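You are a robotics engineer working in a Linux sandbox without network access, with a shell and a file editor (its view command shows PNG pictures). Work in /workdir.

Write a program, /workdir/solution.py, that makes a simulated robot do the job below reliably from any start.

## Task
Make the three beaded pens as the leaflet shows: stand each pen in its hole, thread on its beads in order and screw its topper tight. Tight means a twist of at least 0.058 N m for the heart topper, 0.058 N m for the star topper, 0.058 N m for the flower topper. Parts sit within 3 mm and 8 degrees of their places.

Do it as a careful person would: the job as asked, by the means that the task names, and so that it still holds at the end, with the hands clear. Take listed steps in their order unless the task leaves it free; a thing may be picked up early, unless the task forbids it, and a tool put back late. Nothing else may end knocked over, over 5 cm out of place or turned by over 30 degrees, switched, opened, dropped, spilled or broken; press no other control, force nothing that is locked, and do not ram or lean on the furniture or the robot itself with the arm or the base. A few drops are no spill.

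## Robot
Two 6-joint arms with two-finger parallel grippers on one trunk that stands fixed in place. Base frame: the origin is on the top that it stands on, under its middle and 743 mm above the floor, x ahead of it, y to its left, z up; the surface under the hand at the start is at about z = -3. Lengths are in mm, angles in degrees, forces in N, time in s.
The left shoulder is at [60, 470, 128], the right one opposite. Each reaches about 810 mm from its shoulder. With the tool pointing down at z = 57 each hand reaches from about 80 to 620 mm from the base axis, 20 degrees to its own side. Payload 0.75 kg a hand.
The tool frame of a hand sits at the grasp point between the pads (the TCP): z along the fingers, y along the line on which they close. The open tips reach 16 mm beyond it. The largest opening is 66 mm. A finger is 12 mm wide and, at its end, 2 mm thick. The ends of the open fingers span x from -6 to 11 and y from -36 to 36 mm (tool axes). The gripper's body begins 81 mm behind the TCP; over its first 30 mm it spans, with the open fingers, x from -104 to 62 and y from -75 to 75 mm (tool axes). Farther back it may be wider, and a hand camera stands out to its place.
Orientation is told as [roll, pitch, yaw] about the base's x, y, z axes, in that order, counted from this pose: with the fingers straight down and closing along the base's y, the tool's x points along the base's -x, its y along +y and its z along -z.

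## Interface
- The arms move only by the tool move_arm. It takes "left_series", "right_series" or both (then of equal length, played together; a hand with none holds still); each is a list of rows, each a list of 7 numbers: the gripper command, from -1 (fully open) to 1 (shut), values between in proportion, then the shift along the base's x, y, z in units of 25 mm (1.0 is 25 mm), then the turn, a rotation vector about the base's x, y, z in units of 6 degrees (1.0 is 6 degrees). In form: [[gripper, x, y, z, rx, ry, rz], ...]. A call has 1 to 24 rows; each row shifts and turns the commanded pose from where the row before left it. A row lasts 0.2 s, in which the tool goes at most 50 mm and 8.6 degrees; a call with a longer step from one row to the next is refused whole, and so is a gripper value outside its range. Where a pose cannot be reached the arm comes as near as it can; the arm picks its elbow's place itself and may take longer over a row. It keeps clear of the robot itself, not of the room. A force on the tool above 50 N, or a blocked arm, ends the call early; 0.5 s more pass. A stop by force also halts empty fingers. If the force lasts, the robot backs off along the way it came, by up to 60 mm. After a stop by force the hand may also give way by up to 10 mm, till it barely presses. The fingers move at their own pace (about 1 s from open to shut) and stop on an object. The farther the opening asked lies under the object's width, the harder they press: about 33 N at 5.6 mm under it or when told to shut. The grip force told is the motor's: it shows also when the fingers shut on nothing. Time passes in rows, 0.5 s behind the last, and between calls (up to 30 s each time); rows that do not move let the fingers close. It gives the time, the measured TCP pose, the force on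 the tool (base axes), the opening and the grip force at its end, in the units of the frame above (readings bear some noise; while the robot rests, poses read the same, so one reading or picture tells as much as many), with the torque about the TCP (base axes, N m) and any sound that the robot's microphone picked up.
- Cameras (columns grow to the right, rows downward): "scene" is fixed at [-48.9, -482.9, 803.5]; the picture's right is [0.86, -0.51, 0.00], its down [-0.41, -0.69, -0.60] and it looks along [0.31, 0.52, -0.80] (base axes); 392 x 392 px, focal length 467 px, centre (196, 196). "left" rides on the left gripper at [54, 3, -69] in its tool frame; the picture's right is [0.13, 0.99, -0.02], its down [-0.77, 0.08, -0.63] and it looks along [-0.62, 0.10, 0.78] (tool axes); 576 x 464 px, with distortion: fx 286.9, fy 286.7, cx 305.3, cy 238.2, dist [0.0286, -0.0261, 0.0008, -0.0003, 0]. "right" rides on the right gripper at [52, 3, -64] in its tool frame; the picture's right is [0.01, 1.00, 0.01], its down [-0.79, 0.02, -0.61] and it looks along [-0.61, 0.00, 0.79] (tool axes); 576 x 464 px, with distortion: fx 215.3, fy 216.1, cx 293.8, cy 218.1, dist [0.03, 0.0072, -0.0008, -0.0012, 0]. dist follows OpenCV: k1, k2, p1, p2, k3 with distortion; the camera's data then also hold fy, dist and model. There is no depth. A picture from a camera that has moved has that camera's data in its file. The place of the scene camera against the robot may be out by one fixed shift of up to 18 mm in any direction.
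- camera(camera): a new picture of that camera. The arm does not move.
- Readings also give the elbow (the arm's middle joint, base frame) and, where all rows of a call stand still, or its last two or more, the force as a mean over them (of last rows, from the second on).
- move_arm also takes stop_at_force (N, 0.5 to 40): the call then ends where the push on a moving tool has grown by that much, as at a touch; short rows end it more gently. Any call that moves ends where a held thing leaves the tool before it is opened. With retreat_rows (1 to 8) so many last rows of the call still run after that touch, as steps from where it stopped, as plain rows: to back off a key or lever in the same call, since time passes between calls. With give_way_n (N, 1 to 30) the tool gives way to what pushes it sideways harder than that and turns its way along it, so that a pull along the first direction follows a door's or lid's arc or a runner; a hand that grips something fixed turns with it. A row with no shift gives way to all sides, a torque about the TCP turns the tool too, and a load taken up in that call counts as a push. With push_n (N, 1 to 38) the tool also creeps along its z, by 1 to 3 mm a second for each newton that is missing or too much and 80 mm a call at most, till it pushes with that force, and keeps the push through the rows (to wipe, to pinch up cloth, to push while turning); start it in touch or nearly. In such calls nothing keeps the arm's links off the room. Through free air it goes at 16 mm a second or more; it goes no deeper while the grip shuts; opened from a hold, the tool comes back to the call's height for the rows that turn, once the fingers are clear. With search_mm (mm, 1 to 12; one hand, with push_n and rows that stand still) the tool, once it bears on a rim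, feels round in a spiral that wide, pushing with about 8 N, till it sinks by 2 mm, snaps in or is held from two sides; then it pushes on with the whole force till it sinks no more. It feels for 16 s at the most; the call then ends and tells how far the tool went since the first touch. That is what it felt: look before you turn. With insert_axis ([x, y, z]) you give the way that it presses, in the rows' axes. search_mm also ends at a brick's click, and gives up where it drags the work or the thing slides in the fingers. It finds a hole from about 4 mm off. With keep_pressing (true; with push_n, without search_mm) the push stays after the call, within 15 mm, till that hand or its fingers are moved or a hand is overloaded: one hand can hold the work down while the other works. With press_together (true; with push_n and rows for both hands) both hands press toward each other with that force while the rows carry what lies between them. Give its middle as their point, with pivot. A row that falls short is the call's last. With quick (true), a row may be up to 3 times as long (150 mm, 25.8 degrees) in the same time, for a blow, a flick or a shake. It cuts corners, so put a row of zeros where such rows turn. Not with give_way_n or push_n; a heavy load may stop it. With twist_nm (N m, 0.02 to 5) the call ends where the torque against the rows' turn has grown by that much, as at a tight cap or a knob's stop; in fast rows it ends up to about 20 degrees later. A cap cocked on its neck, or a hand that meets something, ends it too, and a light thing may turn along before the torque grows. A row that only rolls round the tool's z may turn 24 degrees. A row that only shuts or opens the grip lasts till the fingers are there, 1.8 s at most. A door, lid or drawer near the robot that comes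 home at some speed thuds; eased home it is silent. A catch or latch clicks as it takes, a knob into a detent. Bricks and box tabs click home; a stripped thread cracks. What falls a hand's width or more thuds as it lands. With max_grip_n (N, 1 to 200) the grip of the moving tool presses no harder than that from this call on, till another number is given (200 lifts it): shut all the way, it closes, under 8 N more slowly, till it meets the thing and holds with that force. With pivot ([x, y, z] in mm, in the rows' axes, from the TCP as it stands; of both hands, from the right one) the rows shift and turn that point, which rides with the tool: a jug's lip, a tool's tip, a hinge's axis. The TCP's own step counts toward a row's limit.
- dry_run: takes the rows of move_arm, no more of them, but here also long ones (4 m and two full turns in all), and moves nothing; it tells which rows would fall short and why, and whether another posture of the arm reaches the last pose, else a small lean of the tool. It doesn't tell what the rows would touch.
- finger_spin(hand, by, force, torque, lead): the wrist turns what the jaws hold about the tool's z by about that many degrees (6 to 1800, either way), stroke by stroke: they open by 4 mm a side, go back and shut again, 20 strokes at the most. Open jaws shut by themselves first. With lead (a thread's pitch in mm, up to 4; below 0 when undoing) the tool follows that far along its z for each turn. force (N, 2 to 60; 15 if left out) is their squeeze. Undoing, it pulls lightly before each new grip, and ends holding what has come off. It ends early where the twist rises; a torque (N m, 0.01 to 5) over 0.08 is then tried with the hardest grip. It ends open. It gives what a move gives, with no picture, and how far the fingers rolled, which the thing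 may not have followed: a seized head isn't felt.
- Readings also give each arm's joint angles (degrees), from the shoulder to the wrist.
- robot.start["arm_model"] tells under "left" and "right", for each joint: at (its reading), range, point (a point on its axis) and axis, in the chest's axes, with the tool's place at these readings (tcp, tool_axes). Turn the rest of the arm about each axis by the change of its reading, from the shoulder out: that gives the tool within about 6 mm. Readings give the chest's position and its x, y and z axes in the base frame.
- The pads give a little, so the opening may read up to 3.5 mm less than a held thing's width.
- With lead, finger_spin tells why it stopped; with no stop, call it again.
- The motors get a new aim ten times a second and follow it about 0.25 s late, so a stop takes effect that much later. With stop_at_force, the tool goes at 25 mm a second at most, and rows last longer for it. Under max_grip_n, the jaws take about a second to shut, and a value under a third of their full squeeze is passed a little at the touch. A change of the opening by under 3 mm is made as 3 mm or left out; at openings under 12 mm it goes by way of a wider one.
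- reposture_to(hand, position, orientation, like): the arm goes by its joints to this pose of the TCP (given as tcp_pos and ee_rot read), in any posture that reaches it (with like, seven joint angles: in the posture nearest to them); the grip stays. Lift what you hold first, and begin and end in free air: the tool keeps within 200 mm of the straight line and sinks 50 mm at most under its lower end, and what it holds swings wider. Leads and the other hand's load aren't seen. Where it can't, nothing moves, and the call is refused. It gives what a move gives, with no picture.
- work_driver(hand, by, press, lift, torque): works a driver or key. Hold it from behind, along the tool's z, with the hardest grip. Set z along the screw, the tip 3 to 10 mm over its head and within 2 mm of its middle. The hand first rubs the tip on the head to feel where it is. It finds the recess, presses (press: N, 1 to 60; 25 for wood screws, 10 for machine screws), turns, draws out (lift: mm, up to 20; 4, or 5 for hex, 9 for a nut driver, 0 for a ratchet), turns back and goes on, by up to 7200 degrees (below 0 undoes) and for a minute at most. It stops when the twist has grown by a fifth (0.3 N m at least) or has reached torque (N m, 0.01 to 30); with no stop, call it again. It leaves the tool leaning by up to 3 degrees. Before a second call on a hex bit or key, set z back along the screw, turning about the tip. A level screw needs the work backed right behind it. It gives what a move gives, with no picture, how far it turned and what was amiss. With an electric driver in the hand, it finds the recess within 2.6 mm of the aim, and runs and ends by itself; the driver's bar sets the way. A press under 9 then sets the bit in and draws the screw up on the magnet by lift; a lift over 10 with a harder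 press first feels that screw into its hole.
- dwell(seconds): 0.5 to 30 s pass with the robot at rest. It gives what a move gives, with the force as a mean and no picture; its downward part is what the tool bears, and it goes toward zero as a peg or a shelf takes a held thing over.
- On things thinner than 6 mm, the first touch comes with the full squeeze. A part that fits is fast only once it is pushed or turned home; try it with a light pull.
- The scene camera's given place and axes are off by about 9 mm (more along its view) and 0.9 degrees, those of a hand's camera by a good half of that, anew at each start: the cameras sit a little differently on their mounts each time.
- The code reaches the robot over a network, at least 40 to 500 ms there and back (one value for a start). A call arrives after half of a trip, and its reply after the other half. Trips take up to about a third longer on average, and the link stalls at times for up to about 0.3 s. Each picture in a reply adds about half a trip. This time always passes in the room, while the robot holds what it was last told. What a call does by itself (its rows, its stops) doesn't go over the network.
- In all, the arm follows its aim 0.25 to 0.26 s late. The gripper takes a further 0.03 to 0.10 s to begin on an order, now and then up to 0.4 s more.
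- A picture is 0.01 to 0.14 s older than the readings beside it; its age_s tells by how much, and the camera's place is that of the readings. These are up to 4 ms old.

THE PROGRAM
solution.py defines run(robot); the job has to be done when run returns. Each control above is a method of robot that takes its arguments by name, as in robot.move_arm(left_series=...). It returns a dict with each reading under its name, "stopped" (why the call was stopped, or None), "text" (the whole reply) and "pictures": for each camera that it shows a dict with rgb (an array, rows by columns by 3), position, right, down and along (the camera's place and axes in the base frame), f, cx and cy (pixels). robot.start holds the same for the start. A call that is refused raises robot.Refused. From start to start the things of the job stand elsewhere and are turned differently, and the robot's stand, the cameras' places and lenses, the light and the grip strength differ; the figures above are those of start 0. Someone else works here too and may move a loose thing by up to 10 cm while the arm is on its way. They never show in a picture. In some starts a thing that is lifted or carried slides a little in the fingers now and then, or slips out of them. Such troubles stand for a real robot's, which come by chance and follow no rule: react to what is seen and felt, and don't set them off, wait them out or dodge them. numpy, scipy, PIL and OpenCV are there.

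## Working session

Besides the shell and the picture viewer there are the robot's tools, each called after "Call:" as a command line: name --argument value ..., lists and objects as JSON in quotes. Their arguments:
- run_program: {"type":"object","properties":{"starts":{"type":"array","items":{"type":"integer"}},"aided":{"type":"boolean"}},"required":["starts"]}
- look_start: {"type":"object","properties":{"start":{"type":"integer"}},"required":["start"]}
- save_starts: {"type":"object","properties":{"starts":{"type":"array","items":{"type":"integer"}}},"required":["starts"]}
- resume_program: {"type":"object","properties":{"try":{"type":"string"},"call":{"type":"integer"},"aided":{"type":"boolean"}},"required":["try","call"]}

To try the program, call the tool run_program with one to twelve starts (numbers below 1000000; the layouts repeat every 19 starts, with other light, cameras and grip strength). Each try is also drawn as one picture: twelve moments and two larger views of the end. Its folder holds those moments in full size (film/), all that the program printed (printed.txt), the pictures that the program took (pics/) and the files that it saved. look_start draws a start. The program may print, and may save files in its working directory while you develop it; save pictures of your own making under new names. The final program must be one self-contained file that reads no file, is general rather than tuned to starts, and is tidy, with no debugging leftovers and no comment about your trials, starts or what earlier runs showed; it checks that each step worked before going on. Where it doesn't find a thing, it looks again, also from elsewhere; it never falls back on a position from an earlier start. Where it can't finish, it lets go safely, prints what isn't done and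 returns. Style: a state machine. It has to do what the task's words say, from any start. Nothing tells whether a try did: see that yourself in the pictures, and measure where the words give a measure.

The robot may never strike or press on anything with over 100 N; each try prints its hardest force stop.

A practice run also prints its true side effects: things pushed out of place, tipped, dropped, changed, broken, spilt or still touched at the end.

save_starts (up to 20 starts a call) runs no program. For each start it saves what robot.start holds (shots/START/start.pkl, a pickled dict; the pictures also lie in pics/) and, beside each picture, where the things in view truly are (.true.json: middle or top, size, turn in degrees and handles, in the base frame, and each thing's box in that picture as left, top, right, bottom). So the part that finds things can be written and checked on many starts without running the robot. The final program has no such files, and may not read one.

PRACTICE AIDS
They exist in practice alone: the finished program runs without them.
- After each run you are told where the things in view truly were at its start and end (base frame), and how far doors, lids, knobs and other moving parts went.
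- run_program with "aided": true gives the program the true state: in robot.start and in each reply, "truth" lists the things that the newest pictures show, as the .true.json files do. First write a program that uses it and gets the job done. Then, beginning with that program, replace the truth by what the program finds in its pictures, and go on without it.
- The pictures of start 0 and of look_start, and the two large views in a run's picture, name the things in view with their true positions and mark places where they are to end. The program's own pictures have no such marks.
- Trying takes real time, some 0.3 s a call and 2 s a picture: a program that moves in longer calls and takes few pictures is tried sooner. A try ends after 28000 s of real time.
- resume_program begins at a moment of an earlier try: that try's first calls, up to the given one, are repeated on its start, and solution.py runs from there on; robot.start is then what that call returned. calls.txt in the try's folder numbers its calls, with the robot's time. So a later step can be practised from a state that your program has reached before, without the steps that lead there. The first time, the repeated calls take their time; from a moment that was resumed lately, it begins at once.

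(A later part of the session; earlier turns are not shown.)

```bash
cd /workdir && ls && wc -l src/*.py exp/dbg.py && cat build.sh && cat src/00_head.py src/10_arm.py
```

```text
build.sh
exp
pics
runs
shots
solution.py
src
start0
tmp
tools
   139 src/00_head.py
    45 src/05_colours.py
   313 src/10_arm.py
   251 src/20_camera.py
   145 src/30_fit.py
   126 src/40_kit.py
    67 src/45_leaflet.py
   473 src/50_parts.py
    90 src/55_chart.py
   104 src/60_room.py
   158 src/65_scene.py
   176 src/70_plan.py
   216 src/75_hands.py
   333 src/80_job.py
   101 exp/dbg.py
  2737 total
#!/bin/bash
# build.sh [final | resume-file]
cd /workdir
cat src/*.py | cat -s | python3 -c "
import sys,re
s=sys.stdin.read()
s=re.sub(r'\n+(?=(class |def |# -----))',lambda m:'\n\n\n',s)
s=re.sub(r'(# -----[^\n]*)\n+',r'\1\n\n',s)
s=re.sub(r'(\n    [^\n]*)\n\n(?=[A-Z#])',r'\1\n\n\n',s)
sys.stdout.write(s)" > solution.py
if [ "$1" != final ]; then echo "RESUME='${1:+/workdir/$1}'" >> solution.py; cat exp/dbg.py >> solution.py; fi
python3 -m pyflakes solution.py 2>/dev/null | head; python3 -c "import ast;ast.parse(open('solution.py').read())"
"""Makes the three beaded pens that the leaflet shows.

The arms first calibrate themselves from their own pictures. After that every part is
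found, taken, checked in the fingers, fitted and checked again by a state machine (Job).
Lengths are in mm, angles in radians unless a name says otherwise, poses are 4x4 matrices.
"""
import copy
import itertools
from enum import Enum, auto
from typing import NamedTuple

import cv2
import numpy as np
from scipy import ndimage, sparse
from scipy.optimize import least_squares, linear_sum_assignment
from scipy.sparse.csgraph import connected_components
from scipy.spatial.distance import cdist
from scipy.spatial.transform import Rotation

DEG = np.pi / 180
EX, EY, EZ = np.eye(3)
SIDES = ("left", "right")


class Setback(Exception):
    """A step did not work out; the state machine decides what to do next."""


class Stopped(Setback):
    """The robot cut a move short."""


# --------------------------------------------------------------------------- geometry

def norm(v):
    return np.linalg.norm(v, axis=-1)


def unit(v):
    v = np.asarray(v, float)
    return v / np.maximum(norm(v), 1e-12)[..., None]


def dot(a, b):
    return np.sum(np.multiply(a, b), axis=-1)


def angle_between(a, b):
    return np.arccos(np.clip(dot(unit(a), unit(b)), -1, 1))


def across(v, axis):
    """The part of v at right angles to the unit vector axis."""
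    return v - dot(v, axis)[..., None] * axis


def turn(vector):
    return Rotation.from_rotvec(vector).as_matrix()


def turn_vector(matrix):
    return Rotation.from_matrix(matrix).as_rotvec()


def swing(a, b):
    """The smallest rotation that takes direction a to direction b."""
    axis = np.cross(a, b)
    if norm(axis) < 1e-9:
        axis = np.cross(a, [0.6, 0.8, 0.1])
    return turn(unit(axis) * angle_between(a, b))


def about(axis, angle):
    """Rotations about coordinate axis 0, 1 or 2, for one angle or an array of them."""
    angle = np.asarray(angle, float)
    m = np.zeros(angle.shape + (3, 3))
    i, j = (axis + 1) % 3, (axis + 2) % 3
    m[..., axis, axis] = 1
    m[..., i, i] = m[..., j, j] = np.cos(angle)
    m[..., j, i] = np.sin(angle)
    m[..., i, j] = -np.sin(angle)
    return m


def skew(v):
    return np.cross(np.eye(3), np.asarray(v)[..., None, :])


def transposed(m):
    return np.swapaxes(m, -1, -2)


def pose(rotation=np.eye(3), place=np.zeros(3)):
    rotation, place = np.asarray(rotation, float), np.asarray(place, float)
    t = np.zeros(np.broadcast_shapes(rotation.shape[:-2], place.shape[:-1]) + (4, 4))
    t[..., :3, :3], t[..., :3, 3], t[..., 3, 3] = rotation, place, 1
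    return t


def inverse(t):
    back = transposed(t[..., :3, :3])
    return pose(back, -(back @ t[..., :3, 3:])[..., 0])


def shifted(t, by):
    return pose(t[..., :3, :3], t[..., :3, 3] + by)


def turned(t, rotation, pivot):
    return pose(rotation, pivot - rotation @ pivot) @ t


def apply(t, points):
    """Points moved by one pose."""
    return np.asarray(points, float) @ t[:3, :3].T + t[:3, 3]


def ring(count):
    angles = np.arange(count) * 2 * np.pi / count
    return np.stack([np.cos(angles), np.sin(angles), 0 * angles], -1)


def dome(count):
    """Directions spread evenly over the upper half of a sphere."""
    z, angles = (np.arange(count) + 0.5) / count, np.arange(count) * np.pi * (3 - np.sqrt(5))
    return np.c_[np.sqrt(1 - z * z) * np.cos(angles), np.sqrt(1 - z * z) * np.sin(angles), z]


def ball_row(start, end, radius, count):
    """Balls along a line, as rows of x, y, z and radius."""
    return np.c_[np.linspace(start, end, count), np.full(count, radius)]


def moved_balls(frames, balls):
    """Balls moved by one pose or by each of several."""
    centres = balls[:, :3] @ transposed(frames[..., :3, :3]) + frames[..., None, :3, 3]
    return np.concatenate([centres, np.broadcast_to(balls[:, 3:], centres.shape[:-1] + (1,))], -1)


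# --------------------------------------------------------------------------- arms

TOOL_DOWN = np.diag([-1.0, 1.0, -1.0])
WRIST_TO_TOOL = np.array([[0, 0, 1], [0, 1, 0], [-1, 0, 0.0]])
MOVING_JOINTS = [0, 1, 3, 4, 5, 6]
ROLL = np.eye(6)[5]
FULL_OPENING = 66.0
RELEASE = 14.0                      # how far the fingers open to let go
FINGER_TIP = 16.3
PINCH = np.array([2.0, 0, 9.5])     # where in the tool frame small things are held
# Sections of a finger: z, least and most x, inner and outer y beyond half the opening.
FINGER_SECTIONS = np.array([[FINGER_TIP, -2, 8, 0, 2], [0, -8.5, 11.5, 0.5, 10], [-35, -23, 20, 3, 25],
                            [-55, -30, 31, 5, 29], [-68, -30, 31, 5, 29]])
FINGER = np.array([[x, y, row[0]] for row in FINGER_SECTIONS for x in row[1:3] for y in row[3:]])
CARRIAGE = np.array(list(itertools.product((-30, 31), (12, 50), (-52, -72))))


def tool_axes(heading, pitch, lean=0.0):
    """Fingers down, then pitched ahead, leaned to the left and turned to a heading."""
    return about(2, heading) @ about(0, lean) @ about(1, -np.asarray(pitch)) @ TOOL_DOWN


class Linkage:
    """Geometry of one arm, with its elbow up and its wrist bent downward."""

    def __init__(self, model, chest):
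        at = np.radians(model["at"])[MOVING_JOINTS]
        points = np.array(model["point"])[MOVING_JOINTS]
        mirror = np.sign(model["axis"][0][2])
        self.signs = np.array([mirror, 1, 1, mirror, 1, mirror])
        self.shoulder = points[1] + chest
        upper = points[2] - points[1]
        self.crank = np.arctan2(norm(upper[:2]), upper[2]) - at[1]
        self.upper, self.fore = norm(upper), norm(points[4] - points[2])
        self.hand = norm(model["tcp"] - points[4])
        self.low, self.high = np.radians(model["range"])[MOVING_JOINTS].T
        self.low[2] = self.crank
        self.low[4] = 8 * DEG

    def chain(self, q):
        """Elbow, wrist and tool pose for joint angles q."""
        q = np.moveaxis(q * self.signs, -1, 0)
        waist = about(2, q[0])
        elbow = self.shoulder + (waist @ about(1, q[1] + self.crank))[..., 2] * self.upper
        forearm = waist @ about(1, q[1] + q[2] - np.pi / 2)
        wrist = elbow + forearm[..., 0] * self.fore
        axes = forearm @ about(0, q[3]) @ about(1, q[4]) @ about(0, q[5]) @ WRIST_TO_TOOL
        return elbow, wrist, pose(axes, wrist + axes[..., 2] * self.hand)

    def forward(self, q):
        return self.chain(q)[2]

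    def solve(self, t):
        """Joint angles for tool poses; NaN beyond the arm's reach."""
        w = t[..., :3, 3] - t[..., :3, 2] * self.hand - self.shoulder
        waist, span = np.arctan2(w[..., 1], w[..., 0]), norm(w)
        a, b = self.upper, self.fore
        with np.errstate(invalid="ignore"):
            lift = np.arccos((a * a + span * span - b * b) / (2 * a * span))
            elbow = np.arccos((span * span - a * a - b * b) / (2 * a * b)) + self.crank
        shoulder = np.arctan2(norm(w[..., :2]), w[..., 2]) - lift - self.crank
        forearm = about(2, waist) @ about(1, shoulder + elbow - np.pi / 2)
        m = transposed(forearm) @ t[..., :3, :3] @ WRIST_TO_TOOL.T
        return self.signs * np.stack([waist, shoulder, elbow, np.arctan2(m[..., 1, 0], -m[..., 2, 0]),
                                      np.arccos(np.clip(m[..., 0, 0], -1, 1)),
                                      np.arctan2(m[..., 0, 1], m[..., 0, 2])], -1)

    def softness(self, q):
        """How far each joint sags under the arm's weight, and how far friction holds it back."""
        elbow, wrist, tool = self.chain(q)
        out = unit(np.append((wrist - self.shoulder)[:2], 0))
        hand = wrist + 100 * tool[:3, 2] - 10 * tool[:3, 0]
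        load = 9.81e-3 * (0.85 * elbow + 0.55 * wrist + 0.62 * hand - 2.02 * self.shoulder) @ out
        step = np.eye(6)[3:5] * 1e-3
        rise = (self.forward(q + step) - tool)[:, 2] @ [-10, 0, -100, 1] / 1e-3
        wrist_load = -9.81e-3 * 0.63 * rise
        sag = [0, 0.17 * load + 0.15, 0.39, 0.6 * wrist_load[0], 0.25 * wrist_load[1], 0]
        drag = [0.15, 0.52 + 0.085 * abs(load), 0.46, 0.15, 0.2, 0.18]
        return np.radians(sag), np.radians(drag)


class Body:
    """The line to the robot, with its newest readings and its two arms."""

    def __init__(self, robot):
        self.robot, self.reading = robot, robot.start
        self.arms = [Arm(self, side) for side in SIDES]

    def call(self, name, **arguments):
        try:
            return getattr(self.robot, name)(**arguments)
        except self.robot.Refused as refusal:
            raise Setback(f"the robot refused {name}: {refusal}") from None

    def order(self, name, **arguments):
        """A call that moves. A stop leaves the commanded poses unknown."""
        self.reading = self.call(name, **arguments)
        if self.reading["stopped"]:
            for arm in self.arms:
                arm.aim, arm.aim_known = arm.read_pose(), False
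            raise Stopped(f"the robot stopped: {self.reading['stopped']}")


class Arm:
    """One arm, moved in true poses: joint offsets, sag and friction are made up for."""

    def __init__(self, body, side):
        self.body, self.side = body, side
        self.outward = 1 if side == "left" else -1
        self.links = Linkage(body.reading["arm_model"][side], np.array(body.reading["chest position"]))
        self.offsets = np.zeros(6)
        self.mount, self.base = np.eye(4), np.eye(4)
        self.aim = self.read_pose()
        self.aim_known = False
        self.heading, self.trim = np.zeros(6), np.zeros(6)
        self.grip = -1.0
        self.load, self.hold = None, None       # the part in the fingers, and its frame in the tool's
        self.held_width = 0.0
        self.way_out = None                     # the shift that takes the hand out of a tight place
        self.gains, self.clarity, self.table_colour = np.full(3, 1 / 200, np.float32), 1.0, None
        self.palette = np.array(list(PAINTS.values()), np.float32)
        self.bracket = inverse(self.aim) @ camera_pose(body.reading["pictures"][side])
        self.rest = self.solve(pose(TOOL_DOWN, [250, 380 * self.outward, 280]))

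    def read(self, name):
        return np.array(self.body.reading[f"{self.side}_{name}"], float)

    def read_pose(self):
        axes = Rotation.from_euler("xyz", self.read("ee_rot"), degrees=True).as_matrix()
        return pose(axes @ TOOL_DOWN, self.read("tcp_pos"))

    def read_joints(self):
        return np.radians(self.read("joint angles"))[MOVING_JOINTS]

    def correction(self, read_joints):
        """The motion that takes a pose as read to where the hand truly is."""
        return self.forward(read_joints + self.offsets) @ inverse(self.links.forward(read_joints))

    def forward(self, q):
        return self.base @ self.links.forward(q)

    @property
    def tool(self):
        return self.correction(self.read_joints()) @ self.read_pose()

    @property
    def joints(self):
        coarse, fine = self.read_joints() + self.offsets, self.solve(self.tool, -np.pi)
        return fine if np.all(np.abs(fine - coarse) < 0.5 * DEG) else coarse

    @property
    def opening(self):
        return float(self.read("gripper_width"))

    @property
    def eye(self):
        """The camera's pose in the tool frame."""
        return self.bracket @ self.mount

    def solve(self, tool, margin=4 * DEG):
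        """True joint angles for true tool poses; NaN where a joint would near its stop."""
        q = self.links.solve(inverse(self.base) @ tool)
        read = q - self.offsets
        inside = np.all((read > self.links.low + margin) & (read < self.links.high - margin), -1)
        return np.where(inside[..., None], q, np.nan)

    def raised(self, q, height, back=0.0):
        """The posture q drawn back toward the shoulder and lifted to at least a height."""
        tool = self.forward(q)
        inward = unit(across(self.links.shoulder - tool[:3, 3], EZ))
        lift = EZ * max(height - tool[2, 3], 0)
        for tilt in np.arange(0, 61, 5) * DEG:
            found = self.solve(pose(turn(np.cross(EZ, inward) * tilt) @ tool[:3, :3],
                                    tool[:3, 3] + lift + inward * back))
            if np.abs(found - q).max() < 2:
                return found
        return q

    def look(self):
        return View(self.body.call("camera", camera=self.side)["pictures"][self.side], self)

    def set_aim(self, q):
        """Goes to q by an absolute order, after which the commanded pose is known."""
        order = q - self.offsets - self.links.softness(q)[0]
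        aim = self.links.forward(order)
        angles = Rotation.from_matrix(aim[:3, :3] @ TOOL_DOWN).as_euler("xyz", degrees=True)
        self.body.order("reposture_to", hand=self.side, position=aim[:3, 3].tolist(), orientation=angles.tolist(),
                        like=np.insert(np.degrees(order), 2, 0).tolist())
        self.aim, self.aim_known, self.heading = aim, True, np.zeros(6)

    def send(self, aims, **options):
        """Plays commanded poses, one a row."""
        rows, last = [], self.aim
        for aim in aims:
            shift = aim[:3, 3] - last[:3, 3]
            twist = np.degrees(turn_vector(aim[:3, :3] @ last[:3, :3].T))
            parts = int(max(norm(shift) / 49, norm(twist) / 8.4)) + 1
            rows += [[self.grip, *(shift / 25 / parts).tolist(), *(twist / 6 / parts).tolist()]] * parts
            last = aim
        calls = -(-len(rows) // 24)
        size = -(-len(rows) // calls)
        for first in range(0, len(rows), size):
            self.body.order("move_arm", **{f"{self.side}_series": rows[first:first + size]}, **options)
        self.aim = last

    def follow(self, path):
        """Goes along true joint angles, one a row, each joint led by its friction."""
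        aims = []
        for before, q in zip(path, path[1:]):
            self.heading = np.clip(self.heading + (q - before) / (0.08 * DEG), -1, 1)
            sag, drag = self.links.softness(q)
            aims.append(self.links.forward(q + self.trim - self.offsets - sag + drag * self.heading))
        self.send(aims)

    def paced(self, corners, speed):
        """Rows along a joint path that start and end softly; speed is in mm a row."""
        corners = np.asarray(corners)
        fine = np.concatenate([np.linspace(a, b, 12, endpoint=False) for a, b in zip(corners, corners[1:])]
                              + [corners[-1:]])
        tools = self.links.forward(fine)
        steps = np.maximum.reduce([
            norm(np.diff(tools[:, :3, 3], axis=0)),
            norm(turn_vector(tools[1:, :3, :3] @ transposed(tools[:-1, :3, :3]))) * 5.5 / DEG,
            np.abs(np.diff(fine, axis=0)).max(1) * 4 / DEG])
        along = np.append(0, np.cumsum(steps + 1e-9))
        marks, step = [0.0], 0.0
        while marks[-1] < along[-1]:
            left = along[-1] - marks[-1]
            step = min(speed, step + 14, max(0.55 * left, 0.6))
            marks.append(along[-1] if left < step + 0.2 else marks[-1] + step)
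        return np.stack([np.interp(marks, along, joint) for joint in fine.T], -1)

    def move(self, corners, speed=38):
        """Goes to each of some postures in turn, slowing down at each."""
        corners, self.trim = [self.joints, *corners], np.zeros(6)
        legs = [self.paced(leg, speed)[1:] for leg in zip(corners, corners[1:])]
        self.follow(np.concatenate([corners[:1], *legs]))

    def line(self, start, end):
        """Postures along a straight line between two tool poses."""
        shares = np.linspace(0, 1, 9)[:, None]
        twist = turn_vector(end[:3, :3] @ start[:3, :3].T)
        return self.solve(pose(turn(shares * twist) @ start[:3, :3],
                               start[:3, 3] + shares * (end[:3, 3] - start[:3, 3])), 1 * DEG)

    def slide(self, end, speed=8):
        """Moves the tool in a straight line."""
        path = self.line(self.tool, end)
        if not np.abs(np.diff(path, axis=0)).max() < 1:
            raise Setback(f"the {self.side} arm cannot reach there")
        self.follow(self.paced(path, speed))

    def miss(self, goal):
        return norm(goal[:3, 3] - self.tool[:3, 3])

    def settle(self, goal, tolerance=0.7):
        """Comes down on a pose, and again with trimmed joints as long as the tool ends off it."""
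        self.slide(goal, 4)
        for _ in range(3):
            if not tolerance < self.miss(goal) < 4:
                return
            self.trim = self.trim + 0.7 * (self.solve(goal, 0) - self.joints)
            self.slide(shifted(goal, 7 * EZ), 4)
            self.slide(goal, 2)

    def has_load(self):
        self.open(0)
        return self.opening > 0.6 * self.held_width

    def check_load(self):
        if self.opening < 0.6 * self.held_width:
            raise Setback(f"the {self.load} has slipped out of the fingers")

    def let_go(self):
        """Opens the fingers a little if they press on something."""
        self.load = None
        if self.grip > 0.99:
            self.open(self.opening + RELEASE)

    def withdraw(self):
        """Leaves a tight place, with its load if it has one."""
        way_out, self.way_out = self.way_out, None
        if way_out is not None:
            if not self.load:
                self.let_go()
            self.slide(shifted(self.tool, way_out))

    def open(self, width=FULL_OPENING, **options):
        """Sets the fingers' opening and waits till they stand still."""
        self.grip = float(np.clip(1 - 2 * width / FULL_OPENING, -1, 1))
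        for _ in range(4):
            before = self.opening
            self.send([self.aim] * 2, **options)
            if min(abs(self.opening - width), abs(self.opening - before)) < 1.5:
                return

    def shut_on(self, width, force=200):
        """Shuts the fingers and tells whether they then hold something of about a width."""
        self.open(0, max_grip_n=force)
        return -4.5 < self.opening - width < 2.5

    @property
    def twist(self):
        """The torque in N m with which the hand turns clockwise, with the wrist's friction."""
        return -self.read("moment") @ self.read_pose()[:3, 2]

    def strain(self, q):
        """How awkward postures are; infinite for those out of reach."""
        cost = (0.7 * np.abs(q[..., 3]) + 0.35 * np.abs(q[..., 5]) + 2 * np.maximum(q[..., 4] - 1.9, 0)
                + 3 * np.maximum(self.links.crank + 0.8 - q[..., 2], 0) + 4 * np.maximum(0.6 - q[..., 4], 0))
        return np.where(np.isfinite(cost), cost, np.inf)
```

```bash
cd /workdir && cat src/75_hands.py src/80_job.py
```

```text
# --------------------------------------------------------------------------- handling parts

def checked_from_above(scene, arm, part):
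    """Refits a part to the picture of the hand that is about to grip it; it must not have moved."""
    view = scene.look(arm).amended(balls=scene.part_balls([part]))
    outline = part.outline(part.frame, view, [part.body])
    if view.sees(outline.points[outline.seen]).mean() > 0.4:
        def slid(values):
            return shifted(turned(part.frame, about(2, values[2]), part.middle), [*values[:2], 0])

        fit = Fit([view], lambda values, view: part.outline(slid(values), view), [0.7, 0.7, 0.02], (4, 2.5, 1.5))
        if fit.share < 0.3 or norm(fit.values[:2]) > 3:
            raise Setback(f"the {part} is no longer where it was")
        part.frame = slid(fit.values)


def pick_up(scene, part, grasp):
    arm = grasp.arm
    scene.park(scene.other(arm))
    arm.open(grasp.opening)
    scene.go(arm, arm.solve(shifted(grasp.tool, HOVER * EZ)))
    before = part.frame
    checked_from_above(scene, arm, part)
    frame = part.frame @ inverse(before) @ grasp.frame
    tool = shifted(grasp.tool, part.middle - part.at(part.MIDDLE, before))
    arm.way_out = HOVER * EZ
    arm.settle(tool, 1.1)
    if arm.miss(tool) > 3:
        raise Setback(f"the fingers do not get down to the {part}")
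    if not arm.shut_on(grasp.width, part.GRIP):
        raise Setback(f"the fingers have missed the {part}")
    hold = inverse(arm.tool) @ frame
    pinched = apply(hold @ inverse(grasp.hold), PINCH)
    arm.load, arm.hold, arm.held_width = part, part.squared(shifted(hold, -EY * pinched[1])), arm.opening
    arm.withdraw()
    arm.check_load()


def present_grasp(arm):
    return Grasp(arm, arm.tool @ arm.hold, arm.hold, arm.opening, arm.opening, 0.0)


class Fitting:
    """Brings the part in one hand onto its seat while the other hand's camera looks on."""

    START, GATE = 14.0, 2.5     # heights over the seat at which the part is lined up and at which its aim is checked

    def __init__(self, scene, arm, seat):
        self.scene, self.arm, self.part, self.seat, self.watcher = scene, arm, arm.load, seat, None
        self.first_hold = arm.hold

    def run(self, tool):
        arm, part = self.arm, self.part
        self.scene.park(self.scene.other(arm))
        self.scene.go(arm, arm.solve(shifted(tool, 20 * EZ)))
        self.place_watcher(tool)
        self.gauge()
        arm.way_out = (part.PUSHED + self.START) * EZ
        for _ in range(5):
            arm.slide(self.lined_up(-self.START, True))
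            arm.settle(self.lined_up(-self.GATE))
            if self.gauge()[1] > 1.1 or self.slant() > part.SLANT:
                continue
            arm.slide(self.lined_up(part.PUSHED), 2)
            depth, aside = self.gauge()
            if depth > part.ENOUGH and aside < part.PLAY:
                arm.slide(arm.tool)
                arm.load, arm.way_out = None, -BACK_OFF * arm.tool[:3, 2]
                return arm.withdraw()
            arm.slide(shifted(arm.tool, (max(depth, 0) + self.START) * EZ))
        raise Setback(f"the {part} does not go onto its seat")

    def place_watcher(self, tool):
        arm, part, seat = self.arm, self.part, self.seat
        entry = part.at(part.ENTRY, arm.tool @ arm.hold)
        own_side = unit(across(apply(arm.tool, arm.eye[:3, 3]) - entry, EZ))
        deep = shifted(tool, -part.PUSHED * EZ)
        swept = arm_balls(arm, arm.solve(np.array([deep, drawn_back(deep)])), hand_balls(arm.opening + RELEASE))
        self.watcher = self.scene.turn_to(
            [self.scene.other(arm)], entry + np.outer(part.WATCHED, EZ),
            lambda toward: rising(part.WATCHED_FROM)(toward) + 8 * (unit(across(toward, EZ)) @ own_side) ** 4,
            without=[seat], more=swept + [0, 0, 0, 8])

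    def sight_part(self):
        """Refits the part to new pictures from both hands, which are returned in agreement with each other."""
        arm, part = self.arm, self.part
        arm.check_load()
        views = [self.scene.look(each) for each in (arm, self.watcher) if each]
        part.frame = arm.tool @ self.first_hold
        frame, score = part.refound(views, part.SPREAD / 4, arm.tool @ slipped(self.first_hold))
        if score < 0.3:
            raise Setback(f"the {part} is not to be seen in the fingers")
        if norm(part.at(part.ENTRY, frame) - part.at(part.ENTRY)) > 1.5:
            part.frame, self.first_hold = frame, inverse(arm.tool) @ frame

        def outline(values, view):
            return part.outline(part.nudged(part.frame, values), view).shifted(values[6:] * (view.arm is not arm))

        values = Fit(views, outline, [*part.SPREAD / 5, 0.4, 0.4, 0.4], (4, 2.5, 1.5)).values
        part.frame = part.nudged(part.frame, values)
        arm.hold = inverse(arm.tool) @ part.frame
        self.values = values
        return [view.amended(-values[6:] * (view.arm is not arm)) for view in views]

    def gauge(self):
        """Refits part and seat to new pictures. Returns how deep the part is on the seat and how far off its line."""
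        part, seat = self.part, self.seat
        views = self.sight_part()
        views = [view.amended(balls=[part.balls(), *self.scene.part_balls([seat, *seat.beads])]) for view in views]
        frame, score = seat.refound(views, seat.WOBBLE, seat.swayed())
        if score < 0.3:
            raise Setback(f"the {seat} is not where it was")
        seat.put(frame)
        entry = part.at(part.ENTRY) - seat.at(seat.MOUTH)
        return -entry @ seat.axis, norm(across(entry, seat.axis))

    def slant(self):
        return angle_between(self.arm.tool[:3, :3] @ self.arm.hold[:3, 2], self.seat.axis)

    def lined_up(self, depth, upright=False):
        """The tool's pose with the part at a depth on the seat's line, turned along that line if upright."""
        part, seat = self.part, self.seat
        axes = (self.arm.tool @ self.arm.hold)[:3, :3]
        if upright and self.slant() > 15 * DEG:
            raise Setback(f"the {part} has turned in the fingers")
        if upright and self.slant() > part.SLANT / 3:
            axes = swing(axes[:, 2], seat.axis) @ axes
        entry = seat.at(seat.MOUTH) - depth * seat.axis
        return pose(axes, entry - axes[:, 2] * part.ENTRY * part.scale) @ inverse(self.arm.hold)


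def slipped(hold):
    """The ways in which a part may sit after it has slid between the pads."""
    x, z, angles = np.array(list(itertools.product(np.arange(-6, 7, 3), np.arange(-6, 7, 3), np.arange(-24, 25, 4)))).T
    return pose(about(1, angles * DEG), PINCH + np.c_[x, 0 * x, z]) @ shifted(hold, -PINCH)


class Turning:
    """One hand over a topper, turning it by its faces."""

    OPENING, STROKE = 44.0, np.pi
    TIGHT = 0.1             # N m over the wrist's own friction: well above what is asked
    CLUTCH = (17, 25, 200)  # the holding hand's grips in N, tried in turn; the barrel slips in them before the thread suffers

    def __init__(self, scene, arm, topper):
        self.arm, self.topper, self.sign = arm, topper, arm.links.signs[5]
        arm.open(self.OPENING)
        scene.go(arm, arm.solve(shifted(arm.forward(self.posture()), 0.8 * HOVER * EZ)))
        checked_from_above(scene, arm, topper)
        self.q = self.posture()
        arm.way_out = 0.8 * HOVER * EZ
        arm.settle(arm.forward(self.q))
        if arm.miss(arm.forward(self.q)) > 3:
            raise Setback(f"the fingers do not get down round the {topper}")

    def posture(self):
        q = Planner.over(self.arm, self.topper)
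        if q is None:
            raise Setback(f"the {self.arm.side} arm cannot reach over the {self.topper}")
        return q

    def room_ahead(self):
        """How far the wrist can still roll clockwise."""
        return self.arm.links.high[5] - 5 * DEG - self.sign * (self.q - self.arm.offsets)[5]

    def roll(self, angle, press=0.0):
        """Rolls the wrist clockwise, leaning on the topper as if to push it down by press, and tells the twist."""
        arm = self.arm
        lean = np.nan_to_num(arm.solve(arm.forward(self.q) @ pose(place=press * EZ), 0) - self.q)
        shares = np.linspace(0, 1, int(abs(angle) / (8 * DEG)) + 2)
        arm.follow(self.q + lean + np.outer(shares, self.sign * angle * ROLL))
        self.q = self.q + self.sign * angle * ROLL
        return arm.twist

    def grip(self):
        if not self.arm.shut_on(2 * self.topper.LYING * self.topper.scale):
            raise Setback(f"the fingers have missed the {self.topper}")

    def regrip(self):
        self.arm.open(self.OPENING)
        self.roll(-self.STROKE)
        self.grip()

    def tighten(self, holder, pen):
        """Turns stroke by stroke till the twist shows that the topper is tight."""
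        if self.room_ahead() < self.STROKE:
            self.grip()
            self.roll(self.room_ahead(), 1.0)
            self.arm.open(self.OPENING)
            self.roll(-self.STROKE)
        friction = np.mean([self.roll(self.STROKE / 10) for _ in range(10)])
        twists = []
        for force, strokes in zip(self.CLUTCH, (15, 3, 3)):
            if not holder.shut_on(2 * pen.RADIUS * pen.scale, force):
                raise Setback(f"the fingers have lost the {pen}")
            for _ in range(strokes):
                self.regrip()
                for _ in range(5):
                    twists.append(self.roll(self.STROKE / 5, 1.0) - friction)
                    if len(twists) > 3 and np.median(twists[-4:]) > self.TIGHT:
                        return np.median(twists[-4:])
        raise Setback(f"the {self.topper} does not get tight")

    def face(self, front):
        """Turns the topper, and its pen with it, till its faces look to the front."""
        angle = off_front(self.arm.tool[:3, 1], front)
        if abs(self.q[5] - self.arm.offsets[5] + self.sign * angle) > self.arm.links.high[5] - 5 * DEG:
            angle -= np.copysign(np.pi, angle)
        self.roll(angle)


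def off_front(normal, front):
    """The least clockwise turn, seen from above, that lays a face's normal along the line of front."""
    return (np.arctan2(np.cross(front, normal)[2], front @ normal) + np.pi / 2) % np.pi - np.pi / 2


# --------------------------------------------------------------------------- the job

# Where the left hand looks round from: x, y, z and heading, pitch and lean in degrees. The right hand mirrors it.
LOOKOUTS = np.array([
    (250, 350, 250, 0, -10, 0), (390, 330, 280, 0, -3, 0), (400, 170, 285, 0, -5, -15), (370, 30, 265, 0, -3, -30),
    (290, 40, 200, 0, 15, -20), (290, 70, 200, -20, 50, 0), (260, 150, 200, -40, 20, 0), (200, 60, 210, 0, -15, -10),
    (150, 220, 210, 10, -18, 0), (250, 200, 130, -50, 0, 0), (310, 200, 150, -90, 10, 0), (300, 100, 150, -70, 35, 0),
    (330, 50, 140, -5, 30, -10), (290, 100, 150, 25, 10, -15), (280, 250, 170, -30, 30, 20)], float)


class State(Enum):
    SURVEY = auto()         # calibrate the arms, find the stand and the leaflet
    READ = auto()           # read the colours off the leaflet
    INVENTORY = auto()      # find the parts
    CHOOSE = auto()         # pick the next step
    LOCATE = auto()         # look closely at the part
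    SEEK = auto()           # search for a part that is not where it was
    TAKE = auto()
    SET_DOWN = auto()       # lay the part where it can be taken better
    FIT = auto()
    CHECK = auto()          # see that the part sits in its place
    TIGHTEN = auto()
    FACE = auto()           # see that the topper looks to the front
    RECOVER = auto()        # get the hands clear after a setback
    FINISH = auto()
    DONE = auto()


class Build:
    """One pen in the making."""

    KINDS = (Pen, Bead, Bead, Bead, Topper)
    PATIENCE = 14       # setbacks in one step after which the pen is left as it is

    def __init__(self, hole, colours):
        self.hole, self.colours, self.parts = hole, colours, []
        self.tight = self.facing = False
        self.setbacks = 0

    @property
    def pen(self):
        return self.parts[0]

    @property
    def seat(self):
        return self.pen if self.parts else self.hole

    @property
    def complete(self):
        return len(self.parts) == len(self.KINDS)

    def needs(self, part):
        level = len(self.parts)
        return not part.fitted_in and isinstance(part, self.KINDS[level]) and part.colour == self.colours[level]

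    def add(self, part):
        part.fitted_in = self.seat
        self.parts.append(part)
        self.pen.beads = self.parts[1:4]
        self.pen.put(self.pen.frame)

    def left_to_do(self):
        names = [str(kind(colour, 1.0)) for kind, colour in zip(self.KINDS, self.colours)]
        return ([f"fit the {name}" for name in names[len(self.parts):]] + [f"tighten the {names[-1]}"] * (not self.tight)
                + [f"turn the {names[-1]} to the front"] * (not self.facing))


class Job:
    """The state machine. Each state is the method of its name, which returns the next state."""

    def __init__(self, robot):
        self.body = Body(robot)
        self.arms = self.body.arms
        self.calibration = Calibration(self.arms)
        self.scene = self.planner = None
        self.builds, self.build, self.part = [], None, None
        self.tried_tools, self.detours, self.surveys = [], 0, 0

    def run(self, state=State.SURVEY):
        while state is not State.DONE:
            try:
                state = getattr(self, state.name.lower())()
            except (Setback, ValueError, cv2.error) as setback:
                print(f"{state.name.lower()}: {setback}")
                state = self.after_setback()

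    def after_setback(self):
        if not self.build:
            return State.SURVEY if self.surveys < 3 else State.FINISH
        self.build.setbacks += 1
        return State.RECOVER if self.build.setbacks < Build.PATIENCE + 6 else State.FINISH

    @property
    def carrier(self):
        return next((arm for arm in self.arms if arm.load), None)

    def survey(self):
        elsewhere = self.surveys * np.array([-20, 25, 25, 0, 8, 0])
        self.surveys += 1
        for arm in self.arms:
            arm.set_aim(arm.rest)
        for arm in self.arms:
            for lookout in (LOOKOUTS + elsewhere) * np.resize([1, arm.outward], 6):
                q = arm.solve(pose(tool_axes(*lookout[3:] * DEG), lookout[:3]))
                if np.isfinite(q).all():
                    arm.move([q])
                    self.calibration.add(arm.look())
            arm.move([arm.rest])
        self.calibration.solve()
        views = self.calibration.views
        kit = Kit(views)
        levelling = kit.level()
        for arm in self.arms:
            arm.base = levelling @ arm.base
        for view in views:
            view.locate()
            view.hiding = Room(boxes=[kit.stand_box(-1.5)])
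        for arm in self.arms:
            kit.tune_colours(arm, views)
        self.scene = Scene(self.arms, kit, Leaflet(apply(levelling, self.calibration.points), kit), clutter(kit, views))
        self.planner = Planner(self.scene)
        return State.READ

    def read(self):
        scene, leaflet = self.scene, self.scene.leaflet
        recipe = leaflet.read(self.calibration.views)
        if not recipe:
            points = apply(leaflet.frame, np.c_[leaflet.FINISHED[:, 2], np.full(3, 15)])
            closer = scene.two_views(points, wish=lambda toward: 5 * angle_between(toward, leaflet.frame[:3, 2]))
            recipe = leaflet.read(self.calibration.views + closer, 24 * DEG)
        if not recipe:
            raise Setback("the leaflet's colours are not clear")
        self.builds = [Build(Hole(scene.kit, index), colours) for index, colours in enumerate(recipe)]
        return State.INVENTORY

    def inventory(self):
        scene, kit = self.scene, self.scene.kit
        chart = Chart(kit, self.calibration.views)
        for kind, colours in ((Pen, PEN_COLOURS), (Bead, BEAD_COLOURS), (Topper, TOPPER_COLOURS)):
            for part in [kind(colour, kit.scale) for colour in colours]:
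                part.frame, part.last_seen = chart.find(part, scene.room()), kit.frame[:3, 3]
                scene.parts.append(part)
                if kind is Pen and part.frame is not None and part.middle[2] > kit.board + 10:
                    scene.balls.append(part.cradle_balls())
        return State.CHOOSE

    def choose(self):
        """Takes the leaflet's steps in their order, each for all three pens; a loose topper is tightened at once."""
        builds = [build for build in self.builds[::-1] if build.left_to_do() and build.setbacks < Build.PATIENCE]
        if not builds:
            return State.FINISH
        build = self.build = min(builds, key=lambda build: (build.tight or not build.complete, len(build.parts)))
        if build.complete:
            self.part = build.parts[-1]
            return State.FACE if build.tight else State.TIGHTEN
        spares = sorted(filter(build.needs, self.scene.parts),
                        key=lambda part: np.inf if part.frame is None else norm(part.middle - build.hole.middle))
        self.part = spares[build.setbacks // 5 % len(spares)]
        return State.SEEK if self.part.frame is None else State.LOCATE

    def locate(self):
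        scene, part = self.scene, self.part
        points = part.middle + part.BULK * np.r_[0.7 * ring(4), [0.5 * EZ]]
        views = scene.two_views(points, wish=part.aspect, without=[part])
        for rise in (30, 30, 45, 25, None):
            frame, score = part.refound([view.amended(balls=scene.part_balls([part])) for view in views], part.SPREAD)
            if score < part.LIKELY - 0.06:
                part.lose()
                raise Setback(f"the {part} is no longer where it was")
            part.frame = frame
            if part.axis_seen(views) or not rise:
                break
            views.append(scene.new_view(points, views, rising(rise), without=[part]))
        scene.refresh_near(part, views)
        return State.TAKE

    def seek(self):
        scene, part = self.scene, self.part
        chart = Chart(scene.kit)
        spot = np.append(part.last_seen[:2], scene.kit.floor(part.last_seen))
        while spot is not None and len(chart.views) < 40:
            arm = scene.turn_to(self.arms, spot[None] + 10 * EZ, rising(65), (260, 210, 320))
            if arm:
                chart.add(scene.look(arm))
                glimpse = chart.find(part, scene.room(), 0.4)
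                if glimpse is not None:
                    point = part.at(part.MIDDLE, glimpse)
                    part.frame = Chart(scene.kit, scene.two_views(point[None])).find(part, scene.room())
                    if part.frame is not None:
                        return State.LOCATE
                    chart.rule_out(point)
            spot = chart.blank(part.last_seen, scene.room())
        self.build.setbacks += 4
        raise Setback(f"the {part} is nowhere to be seen")

    def take(self):
        part, seat, planner = self.part, self.build.seat, self.planner
        grasp, cost = planner.direct(part, seat, self.tried_tools)
        then = State.FIT
        if cost > 6 + 3 * (self.detours + len(self.tried_tools)):
            other = planner.detour(part, seat, [planner.grasps(arm, part, self.tried_tools) for arm in self.arms])[0]
            grasp, then = (other, State.SET_DOWN) if other else (grasp, then)
        if not grasp:
            raise Setback(f"no hand can get at the {part}")
        self.tried_tools.append(grasp.tool)
        pick_up(self.scene, part, grasp)
        self.tried_tools = []
        return then

    def set_down(self):
        scene, arm, part = self.scene, self.carrier, self.part
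        self.detours += 1
        self.build.setbacks += 1
        scene.park(scene.other(arm))
        part.frame = arm.tool @ arm.hold
        frame = self.planner.detour(part, self.build.seat, [[present_grasp(arm)]])[1]
        if frame is None:
            raise Setback(f"there is no place to set the {part} down")
        tool = frame @ inverse(arm.hold)
        tool = shifted(tool, EZ * max(0.5 - scene.ground().clearance(moved_balls(tool, hand_balls(arm.opening))), 0))
        scene.go(arm, arm.solve(shifted(tool, HOVER * EZ)))
        arm.way_out = HOVER * EZ
        arm.slide(tool, 4)
        arm.check_load()
        arm.load, part.frame = None, frame
        arm.withdraw()
        return State.CHOOSE

    def fit(self):
        arm, seat = self.carrier, self.build.seat
        tool = self.planner.placing(self.part, seat, [present_grasp(arm)])[1]
        if tool is None:
            return State.SET_DOWN
        Fitting(self.scene, arm, seat).run(tool)
        return State.CHECK

    def seen_on_seat(self):
        """Looks at the pen in the making and refits it. Tells whether the part at hand is on it."""
        scene, build, part, seat = self.scene, self.build, self.part, self.build.seat
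        part.frame = part.seated(seat)[0]
        views = scene.two_views(part.middle + np.outer([-20, 0, 20], EZ), wish=rising(28), without=[part, *build.parts])
        for thing, own in ((build.hole, []), (seat, build.parts[:4]))[:1 + bool(build.parts)]:
            frame, score = thing.refound([view.amended(balls=scene.part_balls(own)) for view in views],
                                         thing.WOBBLE, thing.swayed())
            if score < 0.3:
                raise Setback(f"the {thing} is not where it was")
            thing.put(frame)
        views = [view.amended(balls=scene.part_balls([part, seat])) for view in views]
        part.frame, score = part.refound(views, part.SPREAD / 2, part.seated(seat))
        off = part.at(part.ENTRY) - seat.at(seat.MOUTH)
        return score > 0.4 and norm(across(part.middle - seat.at(seat.MOUTH), seat.axis)) < 6

    def check(self):
        build, part = self.build, self.part
        if not self.seen_on_seat():
            part.lose()
            raise Setback(f"the {part} is not in its place")
        build.add(part)
        if not build.complete:
            build.setbacks = 0
        self.detours = 0
        return State.CHOOSE

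    def tighten(self):
        scene, build, pen, topper = self.scene, self.build, self.build.pen, self.part
        turner, tool = self.planner.screwing(pen, topper)
        holder = scene.other(turner)
        scene.park(turner)
        holder.open(BARREL_OPENING)
        scene.go(holder, holder.solve(drawn_back(tool)))
        holder.way_out = -BACK_OFF * tool[:3, 2]
        holder.slide(tool, 4)
        if not holder.shut_on(2 * pen.RADIUS * pen.scale, Turning.CLUTCH[0]):
            raise Setback(f"the fingers have missed the {pen}")
        if not self.seen_on_seat():
            build.parts.pop().lose()
            raise Setback(f"the {topper} has come off")
        turning = Turning(scene, turner, topper)
        twist = turning.tighten(holder, pen)
        print(f"the {topper} is tight at {twist:.2f} N m")
        build.tight, build.setbacks = True, 0
        holder.withdraw()
        turning.face(scene.kit.frame[:3, 0])
        turner.withdraw()
        scene.park(turner)
        return State.CHOOSE

    def face(self):
        scene, build, topper = self.scene, self.build, self.part
        if not self.seen_on_seat():
            raise Setback(f"the {topper} is not in its place")
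        build.facing = abs(off_front(topper.frame[:3, 1], scene.kit.frame[:3, 0])) < 4 * DEG
        if not build.facing:
            build.setbacks += 3
            for arm in self.planner.turners(topper)[:1]:
                scene.park(scene.other(arm))
                turning = Turning(scene, arm, topper)
                turning.grip()
                turning.face(scene.kit.frame[:3, 0])
                arm.withdraw()
        return State.CHOOSE

    def recover(self):
        arm, build = self.carrier, self.build
        dropped = arm and not arm.has_load()
        if dropped:
            arm.load, self.part.frame = None, arm.tool @ arm.hold
            self.part.lose()
        for each in self.arms:
            each.withdraw()
        if dropped:
            return State.CHECK if norm(across(self.part.last_seen - build.hole.middle, EZ)) < 20 else State.SEEK
        if arm:
            return State.FIT if build.setbacks % 3 and build.setbacks < Build.PATIENCE else State.SET_DOWN
        return State.CHOOSE

    def finish(self):
        for arm in self.arms:
            try:
                arm.withdraw()
                arm.let_go()
                if self.scene:
                    self.scene.park(arm)
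            except Setback as setback:
                print(f"finish: {setback}")
        left = [task for build in self.builds for task in build.left_to_do()] if self.builds else ["all three pens"]
        print(f"not done: {', '.join(left)}" if left else "all three pens are done")
        return State.DONE


def run(robot):
    Job(robot).run()
```

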